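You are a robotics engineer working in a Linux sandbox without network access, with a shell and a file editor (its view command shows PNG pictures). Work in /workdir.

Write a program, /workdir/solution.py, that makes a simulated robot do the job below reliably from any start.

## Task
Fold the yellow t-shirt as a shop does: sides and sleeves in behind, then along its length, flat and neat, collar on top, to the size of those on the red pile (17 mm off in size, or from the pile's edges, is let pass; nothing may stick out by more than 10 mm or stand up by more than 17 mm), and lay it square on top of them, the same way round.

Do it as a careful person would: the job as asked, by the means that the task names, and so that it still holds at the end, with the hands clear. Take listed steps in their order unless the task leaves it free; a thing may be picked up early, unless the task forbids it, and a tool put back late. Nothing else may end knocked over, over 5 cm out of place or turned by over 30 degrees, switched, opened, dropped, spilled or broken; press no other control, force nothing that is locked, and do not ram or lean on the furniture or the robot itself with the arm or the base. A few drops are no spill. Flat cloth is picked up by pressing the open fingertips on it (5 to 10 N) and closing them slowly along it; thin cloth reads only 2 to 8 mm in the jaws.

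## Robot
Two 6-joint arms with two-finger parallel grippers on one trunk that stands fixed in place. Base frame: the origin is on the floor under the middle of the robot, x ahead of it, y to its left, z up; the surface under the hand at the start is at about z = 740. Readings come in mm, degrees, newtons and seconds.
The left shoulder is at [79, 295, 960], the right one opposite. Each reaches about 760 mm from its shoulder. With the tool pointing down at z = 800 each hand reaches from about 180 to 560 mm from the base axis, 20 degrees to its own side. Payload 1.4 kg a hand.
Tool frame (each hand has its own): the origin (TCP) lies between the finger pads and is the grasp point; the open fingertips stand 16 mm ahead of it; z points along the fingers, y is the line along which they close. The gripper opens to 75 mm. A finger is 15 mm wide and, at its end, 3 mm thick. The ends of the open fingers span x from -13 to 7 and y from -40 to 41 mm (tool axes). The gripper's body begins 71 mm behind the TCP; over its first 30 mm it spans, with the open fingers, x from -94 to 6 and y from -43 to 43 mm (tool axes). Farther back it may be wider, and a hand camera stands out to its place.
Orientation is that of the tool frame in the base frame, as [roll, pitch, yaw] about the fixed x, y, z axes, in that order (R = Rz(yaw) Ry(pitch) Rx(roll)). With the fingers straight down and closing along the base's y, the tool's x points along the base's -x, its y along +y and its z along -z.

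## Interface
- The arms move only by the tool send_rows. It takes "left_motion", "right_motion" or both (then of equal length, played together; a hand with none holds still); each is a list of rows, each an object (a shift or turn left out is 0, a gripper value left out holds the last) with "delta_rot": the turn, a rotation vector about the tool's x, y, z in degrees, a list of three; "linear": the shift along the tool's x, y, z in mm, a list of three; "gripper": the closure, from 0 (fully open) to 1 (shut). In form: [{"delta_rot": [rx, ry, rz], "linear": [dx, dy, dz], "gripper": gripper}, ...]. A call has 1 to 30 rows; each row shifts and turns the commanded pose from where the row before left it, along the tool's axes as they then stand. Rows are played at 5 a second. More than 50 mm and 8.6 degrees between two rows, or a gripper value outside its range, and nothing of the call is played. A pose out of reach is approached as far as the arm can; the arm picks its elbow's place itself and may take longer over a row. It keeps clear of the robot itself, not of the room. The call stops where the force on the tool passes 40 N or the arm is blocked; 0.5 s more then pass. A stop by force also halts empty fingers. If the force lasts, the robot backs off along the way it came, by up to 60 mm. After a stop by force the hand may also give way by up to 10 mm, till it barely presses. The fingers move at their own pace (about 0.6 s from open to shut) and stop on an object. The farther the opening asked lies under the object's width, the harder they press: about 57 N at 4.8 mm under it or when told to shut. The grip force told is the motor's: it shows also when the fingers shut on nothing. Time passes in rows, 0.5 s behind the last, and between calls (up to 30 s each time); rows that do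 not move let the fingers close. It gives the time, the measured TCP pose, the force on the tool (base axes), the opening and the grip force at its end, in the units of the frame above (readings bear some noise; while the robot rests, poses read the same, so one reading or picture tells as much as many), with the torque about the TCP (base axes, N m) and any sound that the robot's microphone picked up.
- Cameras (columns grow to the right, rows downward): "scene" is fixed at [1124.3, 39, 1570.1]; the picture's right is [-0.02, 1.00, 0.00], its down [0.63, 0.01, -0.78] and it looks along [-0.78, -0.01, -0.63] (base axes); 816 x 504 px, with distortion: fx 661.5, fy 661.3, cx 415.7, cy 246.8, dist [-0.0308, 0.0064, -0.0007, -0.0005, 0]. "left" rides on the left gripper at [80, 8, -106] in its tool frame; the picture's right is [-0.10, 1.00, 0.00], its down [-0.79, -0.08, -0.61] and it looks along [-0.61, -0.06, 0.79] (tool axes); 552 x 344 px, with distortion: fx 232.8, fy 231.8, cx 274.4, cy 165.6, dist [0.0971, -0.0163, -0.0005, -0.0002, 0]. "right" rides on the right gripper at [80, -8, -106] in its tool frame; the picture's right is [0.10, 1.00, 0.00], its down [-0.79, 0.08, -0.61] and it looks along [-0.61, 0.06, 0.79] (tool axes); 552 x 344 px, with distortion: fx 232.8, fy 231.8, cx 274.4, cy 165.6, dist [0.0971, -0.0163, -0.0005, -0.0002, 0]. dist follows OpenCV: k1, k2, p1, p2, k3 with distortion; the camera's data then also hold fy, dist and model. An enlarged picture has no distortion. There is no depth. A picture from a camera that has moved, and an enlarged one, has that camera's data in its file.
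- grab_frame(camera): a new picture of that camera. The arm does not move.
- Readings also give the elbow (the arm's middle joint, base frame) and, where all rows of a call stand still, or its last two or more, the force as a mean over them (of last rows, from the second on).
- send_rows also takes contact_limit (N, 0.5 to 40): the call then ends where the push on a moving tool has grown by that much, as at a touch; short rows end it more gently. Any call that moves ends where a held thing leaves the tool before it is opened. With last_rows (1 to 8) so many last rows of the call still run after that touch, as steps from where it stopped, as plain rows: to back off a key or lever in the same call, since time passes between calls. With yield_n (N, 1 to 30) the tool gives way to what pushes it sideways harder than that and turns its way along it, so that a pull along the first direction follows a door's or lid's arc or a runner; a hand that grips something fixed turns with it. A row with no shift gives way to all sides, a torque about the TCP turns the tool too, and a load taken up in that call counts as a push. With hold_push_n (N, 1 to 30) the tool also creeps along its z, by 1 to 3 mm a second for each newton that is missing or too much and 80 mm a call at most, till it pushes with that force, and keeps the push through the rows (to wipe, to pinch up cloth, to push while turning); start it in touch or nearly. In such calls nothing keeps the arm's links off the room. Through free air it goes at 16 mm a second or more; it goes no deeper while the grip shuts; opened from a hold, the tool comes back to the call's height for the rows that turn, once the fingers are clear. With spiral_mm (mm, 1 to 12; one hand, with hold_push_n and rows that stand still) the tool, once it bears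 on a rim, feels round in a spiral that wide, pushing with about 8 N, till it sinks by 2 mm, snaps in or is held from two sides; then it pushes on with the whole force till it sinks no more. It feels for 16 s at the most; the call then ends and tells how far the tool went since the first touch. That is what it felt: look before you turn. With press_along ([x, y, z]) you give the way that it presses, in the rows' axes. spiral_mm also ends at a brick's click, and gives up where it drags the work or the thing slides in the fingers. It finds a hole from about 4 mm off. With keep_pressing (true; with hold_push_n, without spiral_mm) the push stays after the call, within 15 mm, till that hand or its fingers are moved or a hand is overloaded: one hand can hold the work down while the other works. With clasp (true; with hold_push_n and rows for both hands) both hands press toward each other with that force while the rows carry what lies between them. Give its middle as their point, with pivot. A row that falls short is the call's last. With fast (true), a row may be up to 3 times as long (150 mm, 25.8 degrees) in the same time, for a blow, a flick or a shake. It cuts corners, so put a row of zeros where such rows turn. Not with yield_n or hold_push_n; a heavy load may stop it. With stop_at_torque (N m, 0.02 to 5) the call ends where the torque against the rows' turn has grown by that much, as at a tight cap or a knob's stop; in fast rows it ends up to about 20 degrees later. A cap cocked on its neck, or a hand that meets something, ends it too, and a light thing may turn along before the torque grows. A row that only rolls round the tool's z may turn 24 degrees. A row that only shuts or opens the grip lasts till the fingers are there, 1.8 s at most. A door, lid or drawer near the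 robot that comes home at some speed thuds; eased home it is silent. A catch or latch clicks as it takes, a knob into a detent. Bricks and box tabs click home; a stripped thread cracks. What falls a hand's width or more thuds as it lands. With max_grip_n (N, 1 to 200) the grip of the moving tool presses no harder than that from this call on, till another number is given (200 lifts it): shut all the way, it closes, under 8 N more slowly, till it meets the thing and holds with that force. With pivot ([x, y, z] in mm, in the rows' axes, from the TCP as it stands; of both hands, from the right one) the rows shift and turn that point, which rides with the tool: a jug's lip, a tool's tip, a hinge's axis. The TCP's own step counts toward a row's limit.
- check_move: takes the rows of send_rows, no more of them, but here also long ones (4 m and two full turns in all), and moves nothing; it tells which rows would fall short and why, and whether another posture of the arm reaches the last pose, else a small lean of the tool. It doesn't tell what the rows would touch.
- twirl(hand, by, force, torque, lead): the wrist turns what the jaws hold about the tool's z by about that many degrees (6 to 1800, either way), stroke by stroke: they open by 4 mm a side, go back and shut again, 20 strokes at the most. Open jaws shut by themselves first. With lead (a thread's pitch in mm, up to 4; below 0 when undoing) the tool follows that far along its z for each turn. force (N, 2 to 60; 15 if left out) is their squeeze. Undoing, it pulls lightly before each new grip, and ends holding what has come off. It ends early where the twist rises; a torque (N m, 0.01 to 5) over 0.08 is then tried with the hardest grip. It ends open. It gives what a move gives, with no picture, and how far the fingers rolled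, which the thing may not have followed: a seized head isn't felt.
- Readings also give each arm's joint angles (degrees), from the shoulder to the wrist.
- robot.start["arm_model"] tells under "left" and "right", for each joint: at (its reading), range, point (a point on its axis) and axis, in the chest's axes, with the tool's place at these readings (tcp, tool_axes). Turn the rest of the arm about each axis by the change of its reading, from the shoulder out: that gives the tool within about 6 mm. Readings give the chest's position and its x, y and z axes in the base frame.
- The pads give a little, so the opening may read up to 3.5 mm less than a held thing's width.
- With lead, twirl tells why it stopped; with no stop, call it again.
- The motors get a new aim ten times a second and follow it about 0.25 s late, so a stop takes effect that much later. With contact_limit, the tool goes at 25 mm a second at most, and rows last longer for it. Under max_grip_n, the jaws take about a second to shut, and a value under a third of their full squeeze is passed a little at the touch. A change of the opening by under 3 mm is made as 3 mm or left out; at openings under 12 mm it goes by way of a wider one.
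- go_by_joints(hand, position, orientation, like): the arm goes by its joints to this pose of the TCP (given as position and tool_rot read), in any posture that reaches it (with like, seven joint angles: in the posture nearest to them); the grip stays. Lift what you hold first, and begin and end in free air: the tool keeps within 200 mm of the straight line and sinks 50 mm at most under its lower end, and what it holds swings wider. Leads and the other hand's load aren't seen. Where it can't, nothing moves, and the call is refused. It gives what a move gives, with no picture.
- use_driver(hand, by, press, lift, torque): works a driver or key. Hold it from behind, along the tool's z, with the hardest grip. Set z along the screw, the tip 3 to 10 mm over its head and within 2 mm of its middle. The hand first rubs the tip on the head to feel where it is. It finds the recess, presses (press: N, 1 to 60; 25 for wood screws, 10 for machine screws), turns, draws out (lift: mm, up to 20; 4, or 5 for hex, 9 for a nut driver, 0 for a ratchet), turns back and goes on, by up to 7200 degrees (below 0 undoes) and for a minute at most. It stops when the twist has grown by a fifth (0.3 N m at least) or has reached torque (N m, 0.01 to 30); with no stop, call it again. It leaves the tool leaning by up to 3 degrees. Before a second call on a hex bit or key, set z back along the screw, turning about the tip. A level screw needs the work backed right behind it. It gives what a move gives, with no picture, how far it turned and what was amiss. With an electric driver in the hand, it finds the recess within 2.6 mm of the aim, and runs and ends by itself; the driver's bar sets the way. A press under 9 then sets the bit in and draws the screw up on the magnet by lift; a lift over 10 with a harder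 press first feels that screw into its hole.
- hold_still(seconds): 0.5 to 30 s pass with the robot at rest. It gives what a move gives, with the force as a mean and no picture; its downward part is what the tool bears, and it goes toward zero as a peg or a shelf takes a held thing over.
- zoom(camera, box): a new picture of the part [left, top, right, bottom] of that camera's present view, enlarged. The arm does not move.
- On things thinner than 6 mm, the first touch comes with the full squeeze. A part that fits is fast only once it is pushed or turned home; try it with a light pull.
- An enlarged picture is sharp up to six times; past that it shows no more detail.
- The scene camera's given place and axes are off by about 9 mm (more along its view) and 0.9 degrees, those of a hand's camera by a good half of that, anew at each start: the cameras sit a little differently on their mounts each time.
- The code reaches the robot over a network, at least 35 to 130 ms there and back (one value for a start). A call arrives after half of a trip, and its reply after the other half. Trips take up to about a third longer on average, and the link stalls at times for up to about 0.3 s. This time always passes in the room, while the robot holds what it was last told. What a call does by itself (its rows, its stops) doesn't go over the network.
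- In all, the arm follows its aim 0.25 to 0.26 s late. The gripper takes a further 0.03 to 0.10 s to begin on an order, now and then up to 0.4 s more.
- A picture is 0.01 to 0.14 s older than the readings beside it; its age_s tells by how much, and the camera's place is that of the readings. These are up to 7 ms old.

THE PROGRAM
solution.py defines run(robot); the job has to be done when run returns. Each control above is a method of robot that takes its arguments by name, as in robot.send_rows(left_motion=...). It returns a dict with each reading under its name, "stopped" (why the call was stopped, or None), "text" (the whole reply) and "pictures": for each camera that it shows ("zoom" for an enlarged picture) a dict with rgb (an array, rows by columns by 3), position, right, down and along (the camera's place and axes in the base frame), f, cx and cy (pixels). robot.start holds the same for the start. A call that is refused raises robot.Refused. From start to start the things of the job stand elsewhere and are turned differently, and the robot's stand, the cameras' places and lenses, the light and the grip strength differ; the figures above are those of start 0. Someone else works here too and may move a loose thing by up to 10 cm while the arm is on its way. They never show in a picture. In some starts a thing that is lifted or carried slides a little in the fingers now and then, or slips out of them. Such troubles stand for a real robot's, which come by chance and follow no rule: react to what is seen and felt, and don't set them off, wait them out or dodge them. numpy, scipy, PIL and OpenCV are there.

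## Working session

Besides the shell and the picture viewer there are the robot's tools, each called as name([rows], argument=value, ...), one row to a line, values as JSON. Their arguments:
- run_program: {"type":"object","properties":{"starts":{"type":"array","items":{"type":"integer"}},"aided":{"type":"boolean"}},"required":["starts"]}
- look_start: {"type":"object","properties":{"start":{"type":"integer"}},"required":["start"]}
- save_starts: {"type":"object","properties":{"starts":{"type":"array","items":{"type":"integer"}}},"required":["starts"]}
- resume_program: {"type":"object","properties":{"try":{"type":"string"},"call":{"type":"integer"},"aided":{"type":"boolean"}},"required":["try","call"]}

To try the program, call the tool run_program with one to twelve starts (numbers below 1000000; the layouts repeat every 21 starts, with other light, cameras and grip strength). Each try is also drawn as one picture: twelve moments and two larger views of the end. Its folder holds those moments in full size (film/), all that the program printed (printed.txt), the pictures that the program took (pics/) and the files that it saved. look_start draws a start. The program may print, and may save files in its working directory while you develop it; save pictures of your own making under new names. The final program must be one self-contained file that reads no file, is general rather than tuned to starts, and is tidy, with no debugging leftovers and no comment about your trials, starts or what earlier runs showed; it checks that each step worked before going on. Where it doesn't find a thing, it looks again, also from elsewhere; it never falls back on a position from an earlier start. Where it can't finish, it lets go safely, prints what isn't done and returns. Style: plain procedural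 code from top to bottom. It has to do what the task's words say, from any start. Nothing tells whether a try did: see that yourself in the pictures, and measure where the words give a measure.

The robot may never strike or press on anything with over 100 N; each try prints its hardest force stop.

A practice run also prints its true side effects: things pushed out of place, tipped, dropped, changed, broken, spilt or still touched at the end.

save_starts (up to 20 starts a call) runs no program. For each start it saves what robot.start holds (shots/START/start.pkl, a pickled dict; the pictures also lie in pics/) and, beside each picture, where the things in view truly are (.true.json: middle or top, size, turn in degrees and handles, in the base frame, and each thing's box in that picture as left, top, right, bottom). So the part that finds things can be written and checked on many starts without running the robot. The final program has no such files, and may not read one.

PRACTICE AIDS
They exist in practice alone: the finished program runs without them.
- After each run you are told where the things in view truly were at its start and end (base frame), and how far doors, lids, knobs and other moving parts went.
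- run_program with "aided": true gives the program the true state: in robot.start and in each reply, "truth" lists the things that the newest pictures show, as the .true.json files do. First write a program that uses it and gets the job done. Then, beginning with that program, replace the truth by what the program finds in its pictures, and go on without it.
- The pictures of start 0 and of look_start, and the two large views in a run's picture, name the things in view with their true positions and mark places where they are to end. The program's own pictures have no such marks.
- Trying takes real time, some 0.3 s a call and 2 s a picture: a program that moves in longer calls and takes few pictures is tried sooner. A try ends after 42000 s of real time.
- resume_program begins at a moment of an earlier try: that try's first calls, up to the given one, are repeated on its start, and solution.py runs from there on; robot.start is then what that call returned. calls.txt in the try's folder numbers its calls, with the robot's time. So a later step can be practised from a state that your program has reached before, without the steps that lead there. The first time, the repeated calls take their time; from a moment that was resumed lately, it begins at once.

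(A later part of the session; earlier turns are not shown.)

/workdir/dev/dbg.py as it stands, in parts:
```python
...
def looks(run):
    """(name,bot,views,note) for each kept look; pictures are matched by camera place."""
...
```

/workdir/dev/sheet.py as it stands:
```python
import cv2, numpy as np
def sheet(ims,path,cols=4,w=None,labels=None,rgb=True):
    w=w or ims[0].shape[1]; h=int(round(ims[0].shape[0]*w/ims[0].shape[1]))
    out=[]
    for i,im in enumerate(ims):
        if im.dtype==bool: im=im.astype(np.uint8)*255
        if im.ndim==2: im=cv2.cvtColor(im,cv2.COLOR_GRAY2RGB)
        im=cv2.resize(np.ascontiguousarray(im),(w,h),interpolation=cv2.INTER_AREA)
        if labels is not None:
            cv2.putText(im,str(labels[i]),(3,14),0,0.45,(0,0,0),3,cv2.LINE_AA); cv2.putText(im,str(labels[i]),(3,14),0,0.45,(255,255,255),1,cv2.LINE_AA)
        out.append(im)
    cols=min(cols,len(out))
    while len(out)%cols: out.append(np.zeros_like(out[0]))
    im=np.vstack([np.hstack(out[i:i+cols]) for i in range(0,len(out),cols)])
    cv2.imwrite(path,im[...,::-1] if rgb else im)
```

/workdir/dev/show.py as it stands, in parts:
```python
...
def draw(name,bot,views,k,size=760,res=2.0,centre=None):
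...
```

View /workdir/view/b.png

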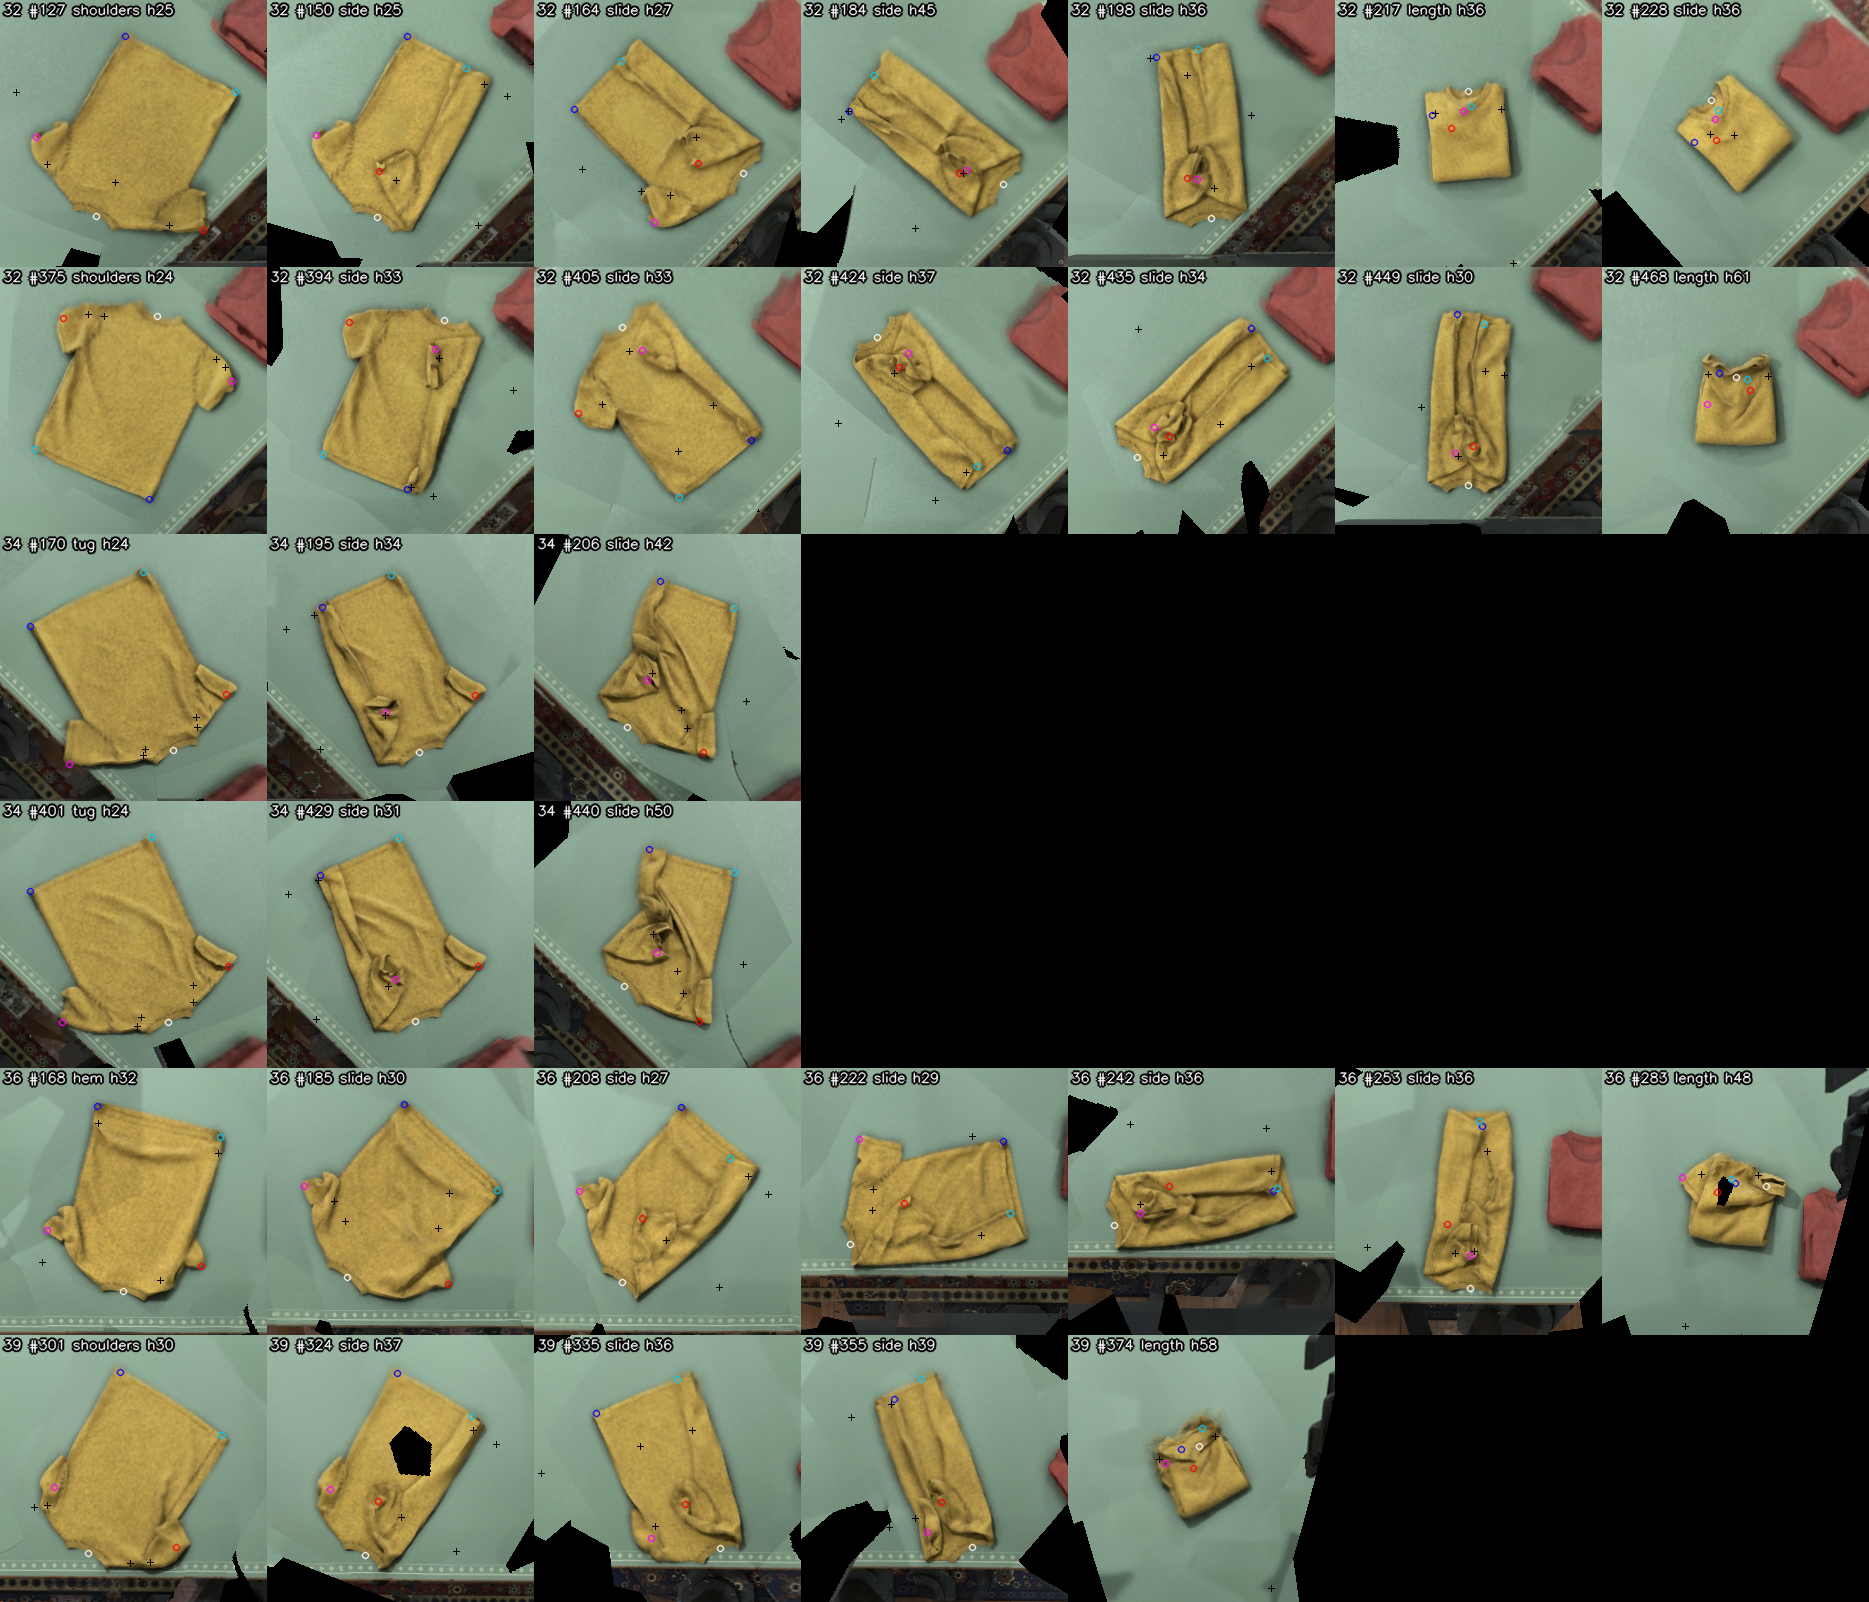

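View /workdir/view/a.png

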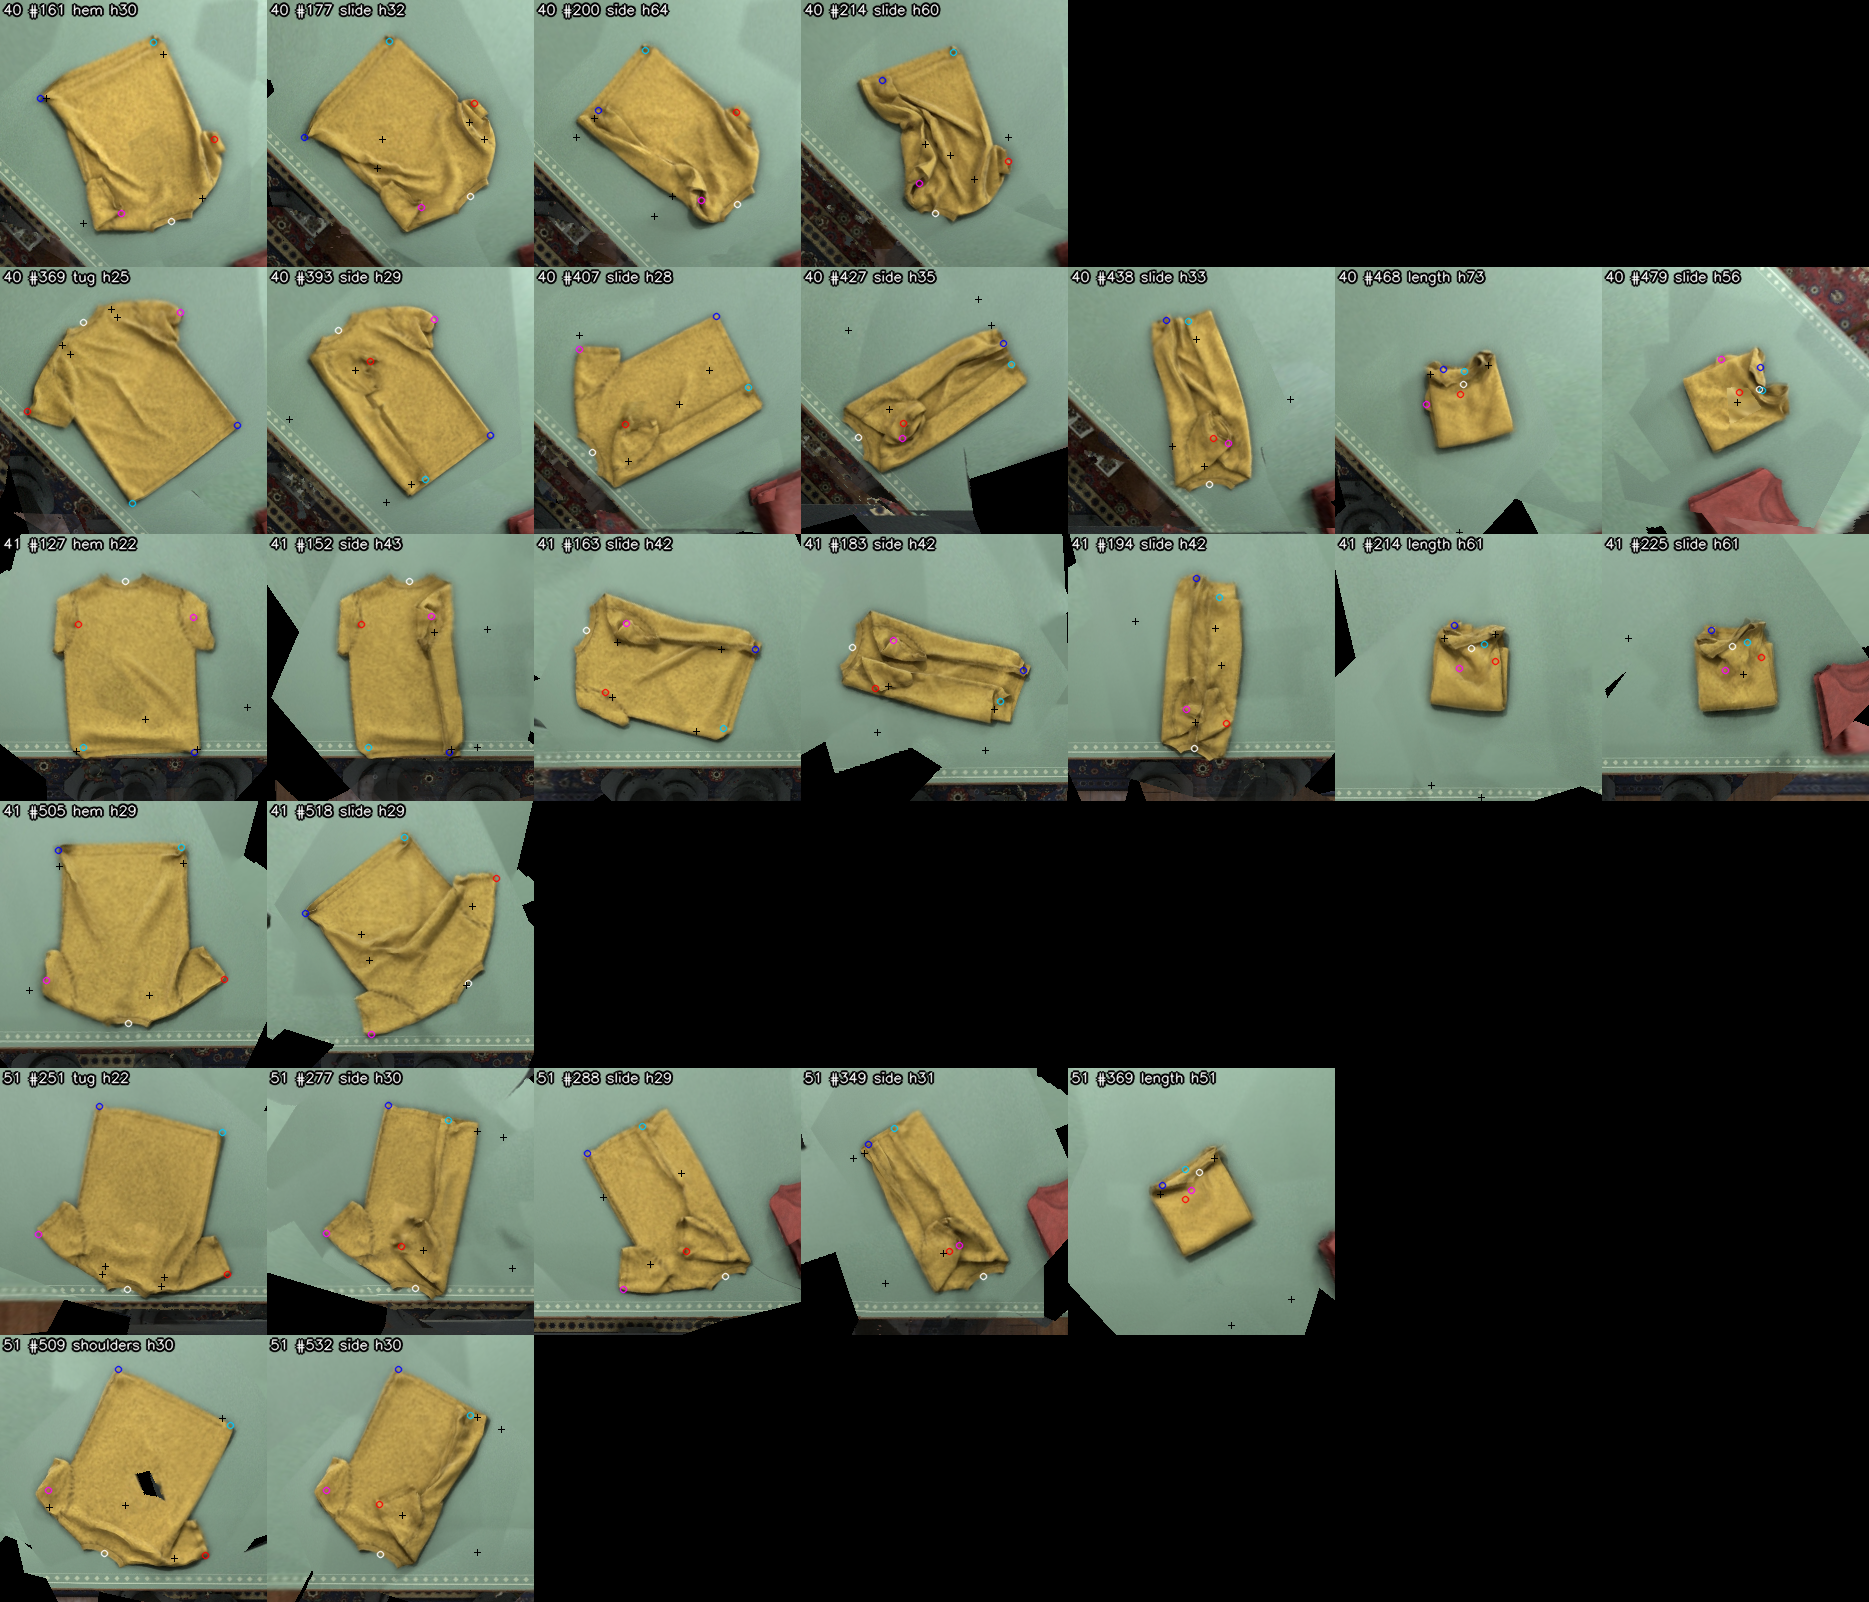

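```bash
cd /workdir/dev; cat > show4.py <<'E'
"""show4.py run [starts] : the spreading phases"""
from dbg import *
import glob,os
from show import draw
from multiprocessing import Pool
opt=dict(a.split('=') for a in sys.argv[2:] if '=' in a); S=[a for a in sys.argv[2:] if '=' not in a]; N=int(opt.get('cols',12)); size=int(opt.get('size',660)); res=float(opt.get('res',4.))
runs=[f'{sys.argv[1]}_start{s}' for s in S] or sorted((os.path.basename(p) for p in glob.glob(f'/workdir/runs/{sys.argv[1]}_*')),key=lambda r:int(r.split('start')[1]))
def one(r):
    L=[l for l in looks(r) if l[0].split()[0] in('line','ends','shoulders','hem','tug','cuff','open','corner') and l[3]['marks']]
    row=[(draw(*l,size,res),f"{r.split('start')[1]} #{l[3]['n']} {l[0][:5]}") for l in L]
    return row+[(row[0][0]*0,'')]*(-len(row)%N)
with Pool(2) as p: R=sum(p.map(one,runs),[])
sheet([a for a,_ in R],'/workdir/view/a.png',N,labels=[b for _,b in R])
E
./py show4.py 029 22 26 34 36; cp ../view/a.png ../view/b.png; ./py show4.py 029 39 40 41 51
```

```text
(no output)
```

View /workdir/view/b.png

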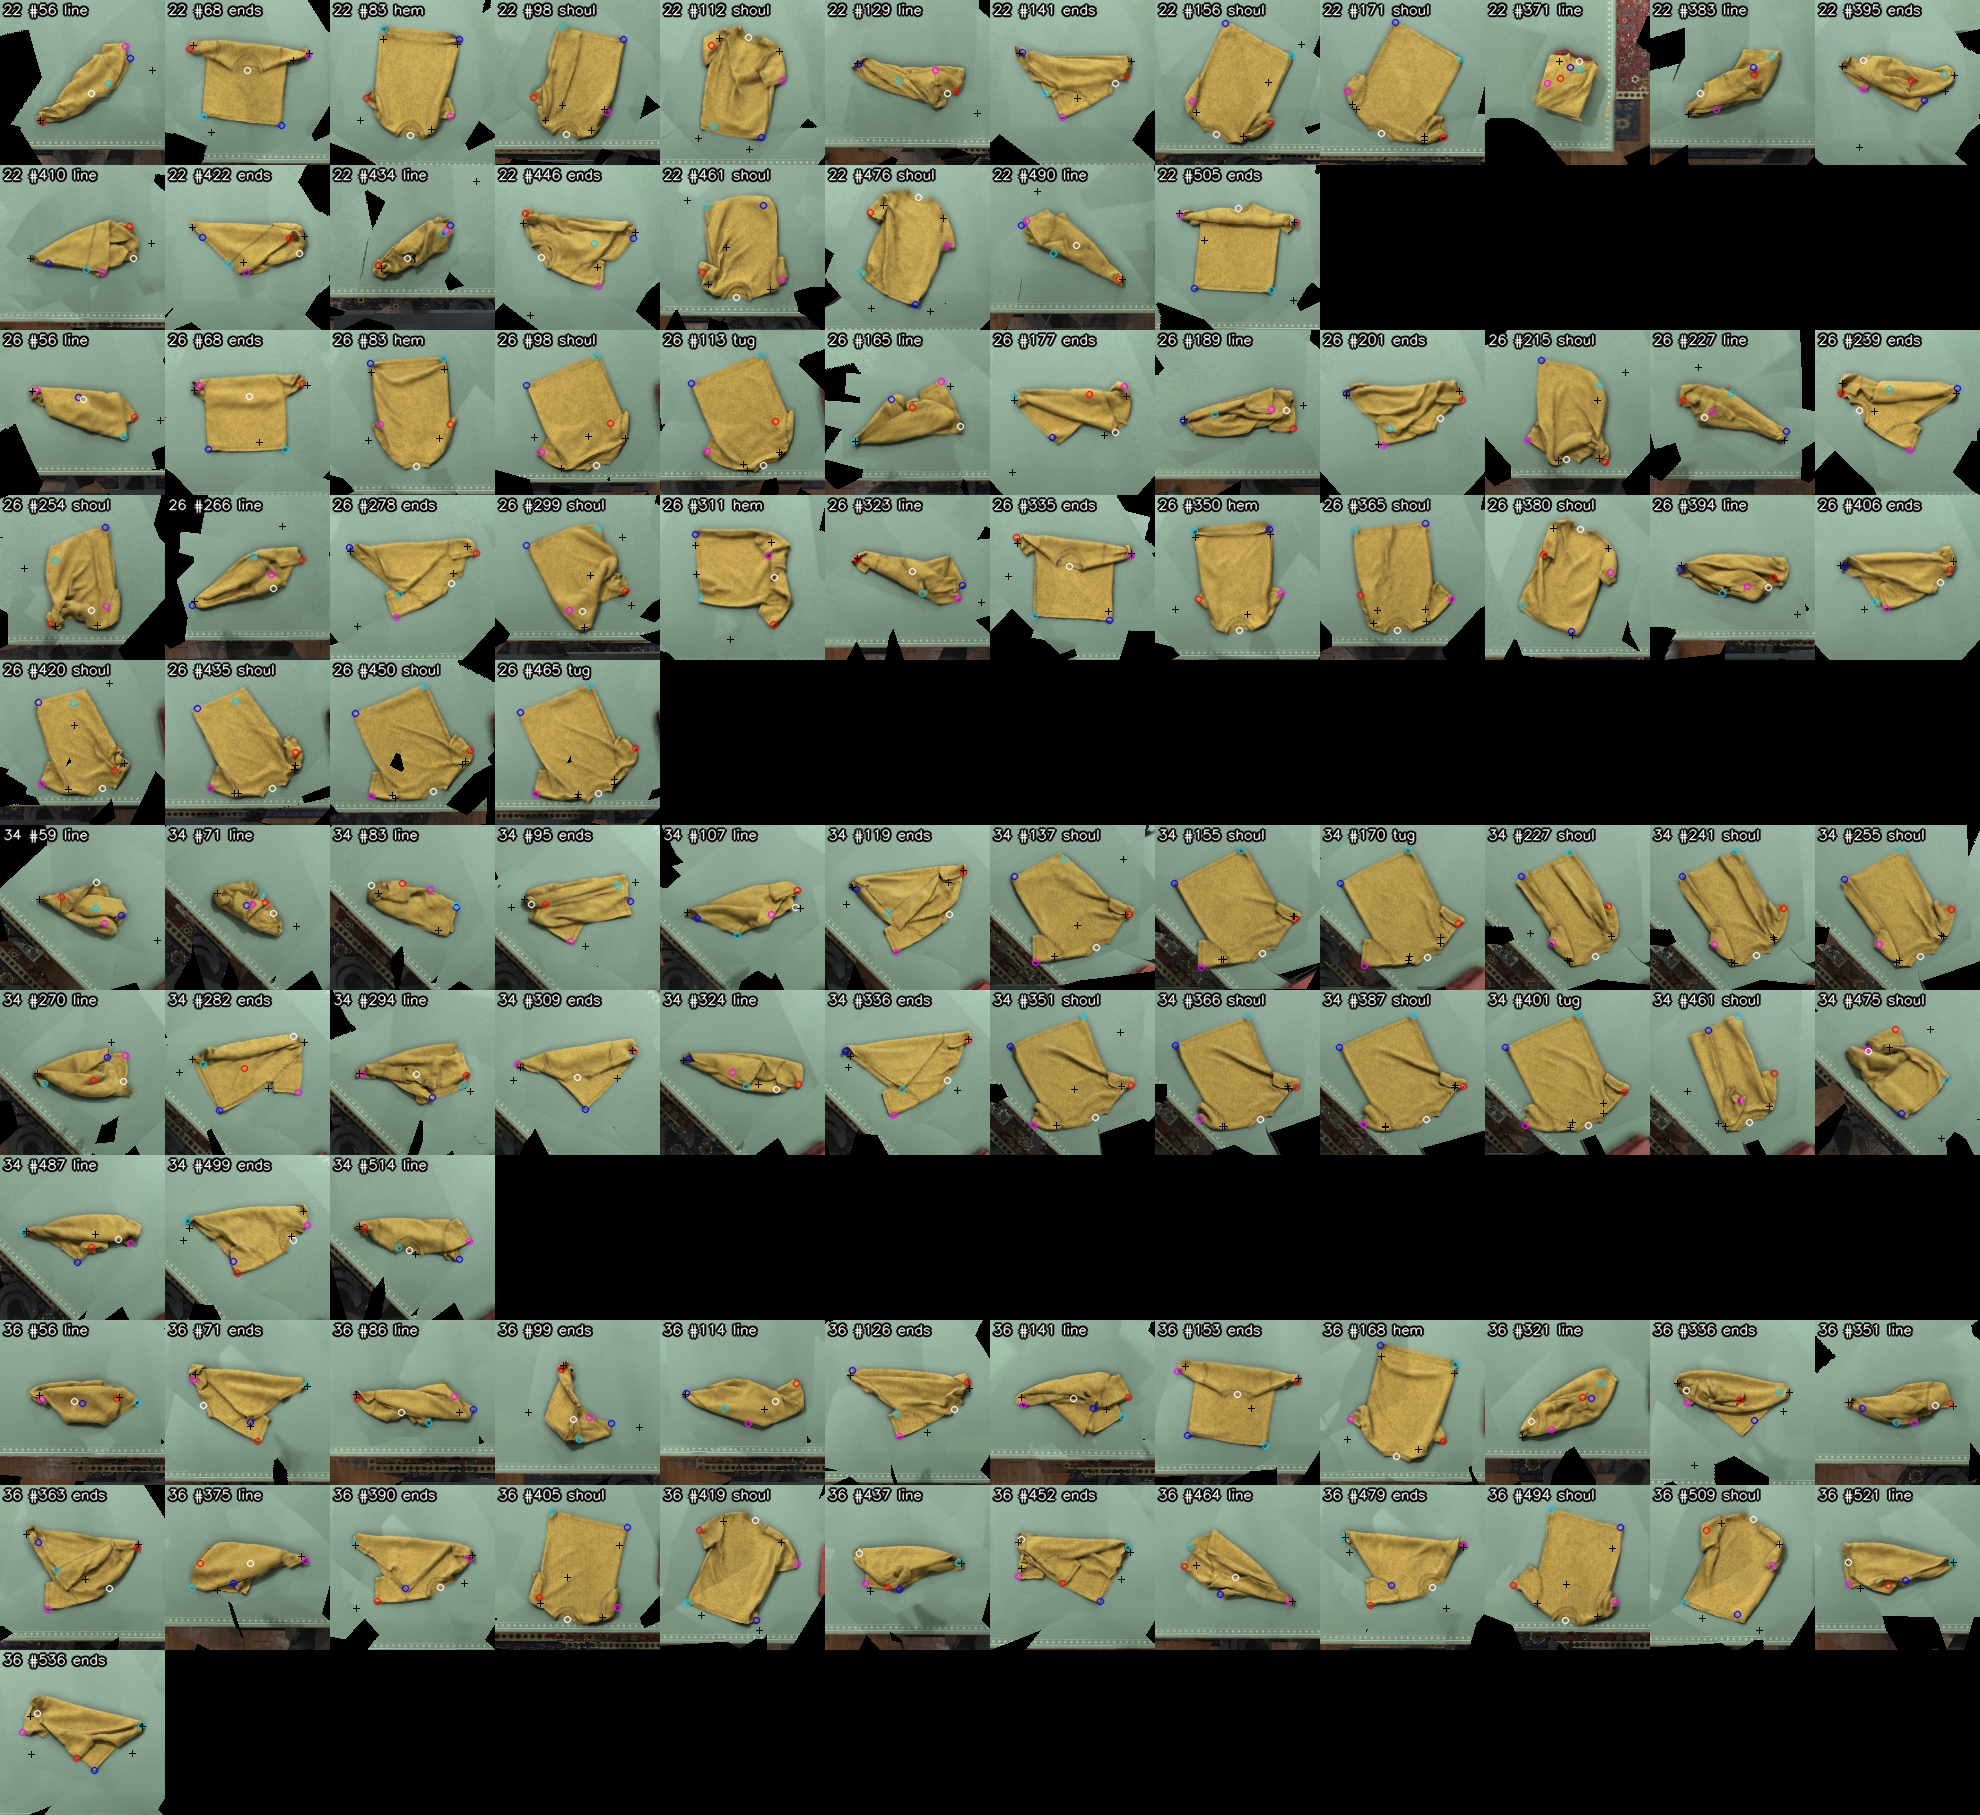

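View /workdir/view/a.png

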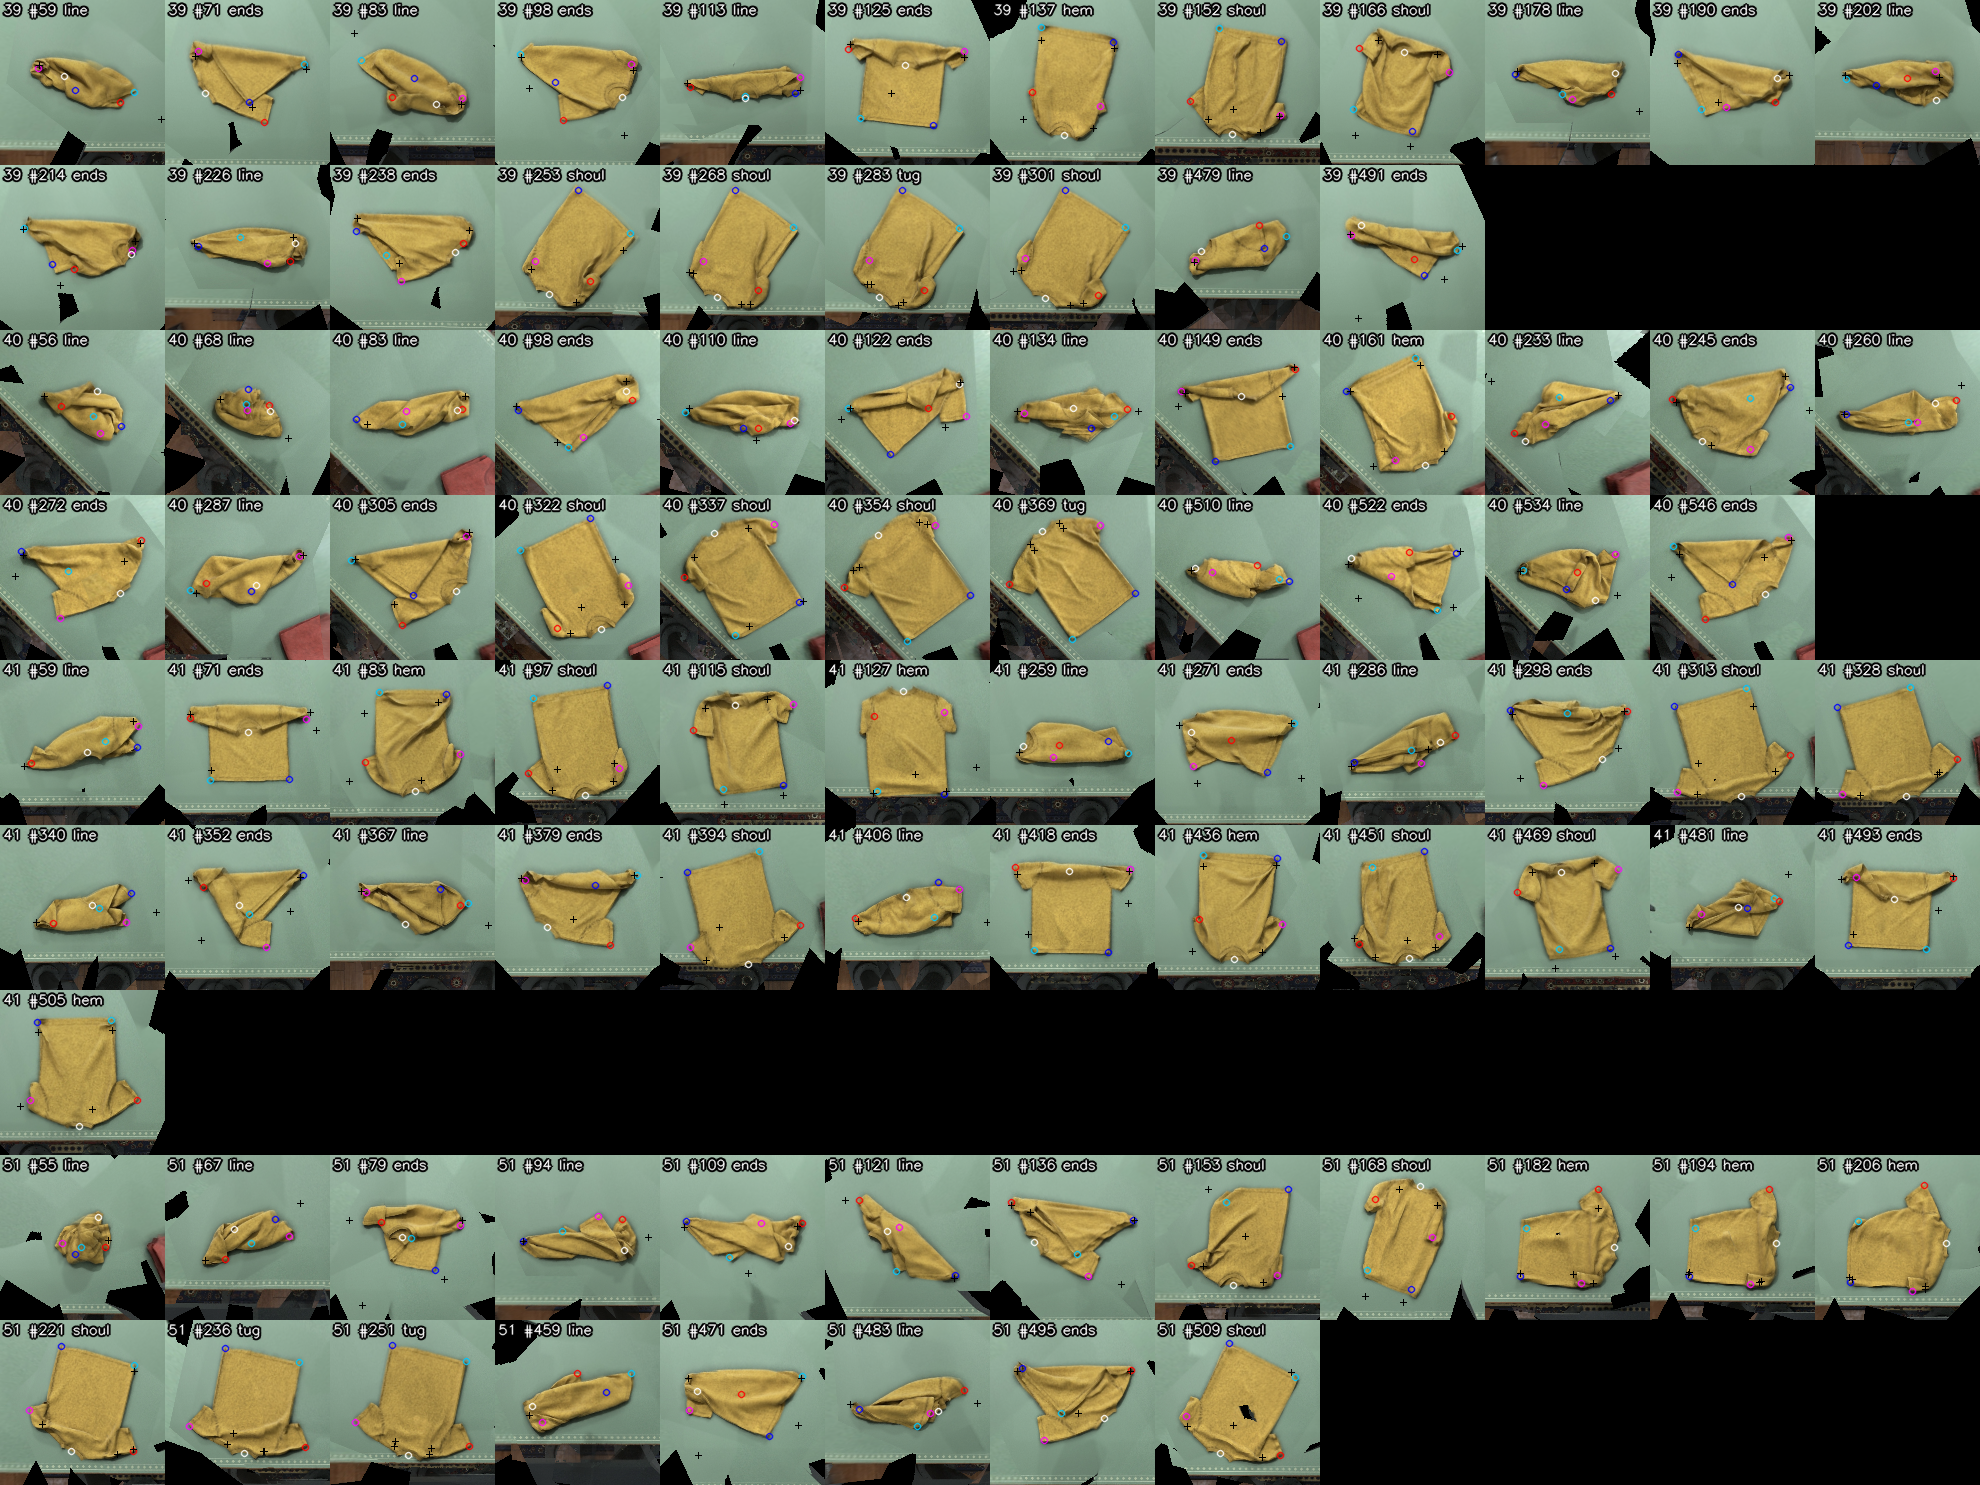

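```bash
cd /workdir; ls; ls dev dev/parts; wc -l dev/parts/*.py solution.py; ls runs 2>/dev/null | tail -5
```

```text
dev
pics
runs
shots
solution.py
start0
view
dev:
__pycache__
both.sh
build.py
cal0.py
cal1.py
cal2.py
collars.pkl
dbg.py
ed1.py
ed2.py
ed3.py
ex.py
ex2.py
hooks.py
kin.py
layouts.pkl
lib.py
mk16.py
mkset.py
mock.py
mot0.py
neckR.pkl
parts
parts_A
parts_old1
parts_old2
parts_old3
parts_old4
parts_old5
peeks.py
py
rec.py
set016.pkl
setA.pkl
sets.py
sheet.py
show.py
show2.py
show3.py
show4.py
summ.py
t_carry.py
t_close.py
t_col.py
t_cuff.py
t_drag.py
t_face.py
t_face2.py
t_feas.py
t_fric.py
t_gap.py
t_hard.py
t_height.py
t_held.py
t_hull.py
t_lay.py
t_lay2.py
t_layouts.py
t_match.py
t_neck.py
t_neck2.py
t_new.py
t_pile.py
t_pile2.py
t_pile3.py
t_pile4.py
t_plan.py
t_pose.py
t_rec.py
t_rep.py
t_scene.py
t_set.py
t_sh.py
t_track.py
t_tug.py
t_tug2.py
t_verd.py
t_ws.py
t_x3.py
t_x4.py
t_x5.py
t_x6.py
v.py
vis0.py
x1.py
x2.py
x3.py
x4.py
x5.py
x6.py
x7.py
x8.py

dev/parts:
p0_head.py
p1_arm.py
p2_sight.py
p2z_shape.py
p3_hands.py
p4_spread.py
p5_fold.py
p6_pile.py
p7_run.py
   110 dev/parts/p0_head.py
   215 dev/parts/p1_arm.py
   390 dev/parts/p2_sight.py
   214 dev/parts/p2z_shape.py
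   403 dev/parts/p3_hands.py
   254 dev/parts/p4_spread.py
   208 dev/parts/p5_fold.py
   174 dev/parts/p6_pile.py
    27 dev/parts/p7_run.py
  2108 solution.py
  4103 total
029_start38
029_start39
029_start40
029_start41
029_start51
```

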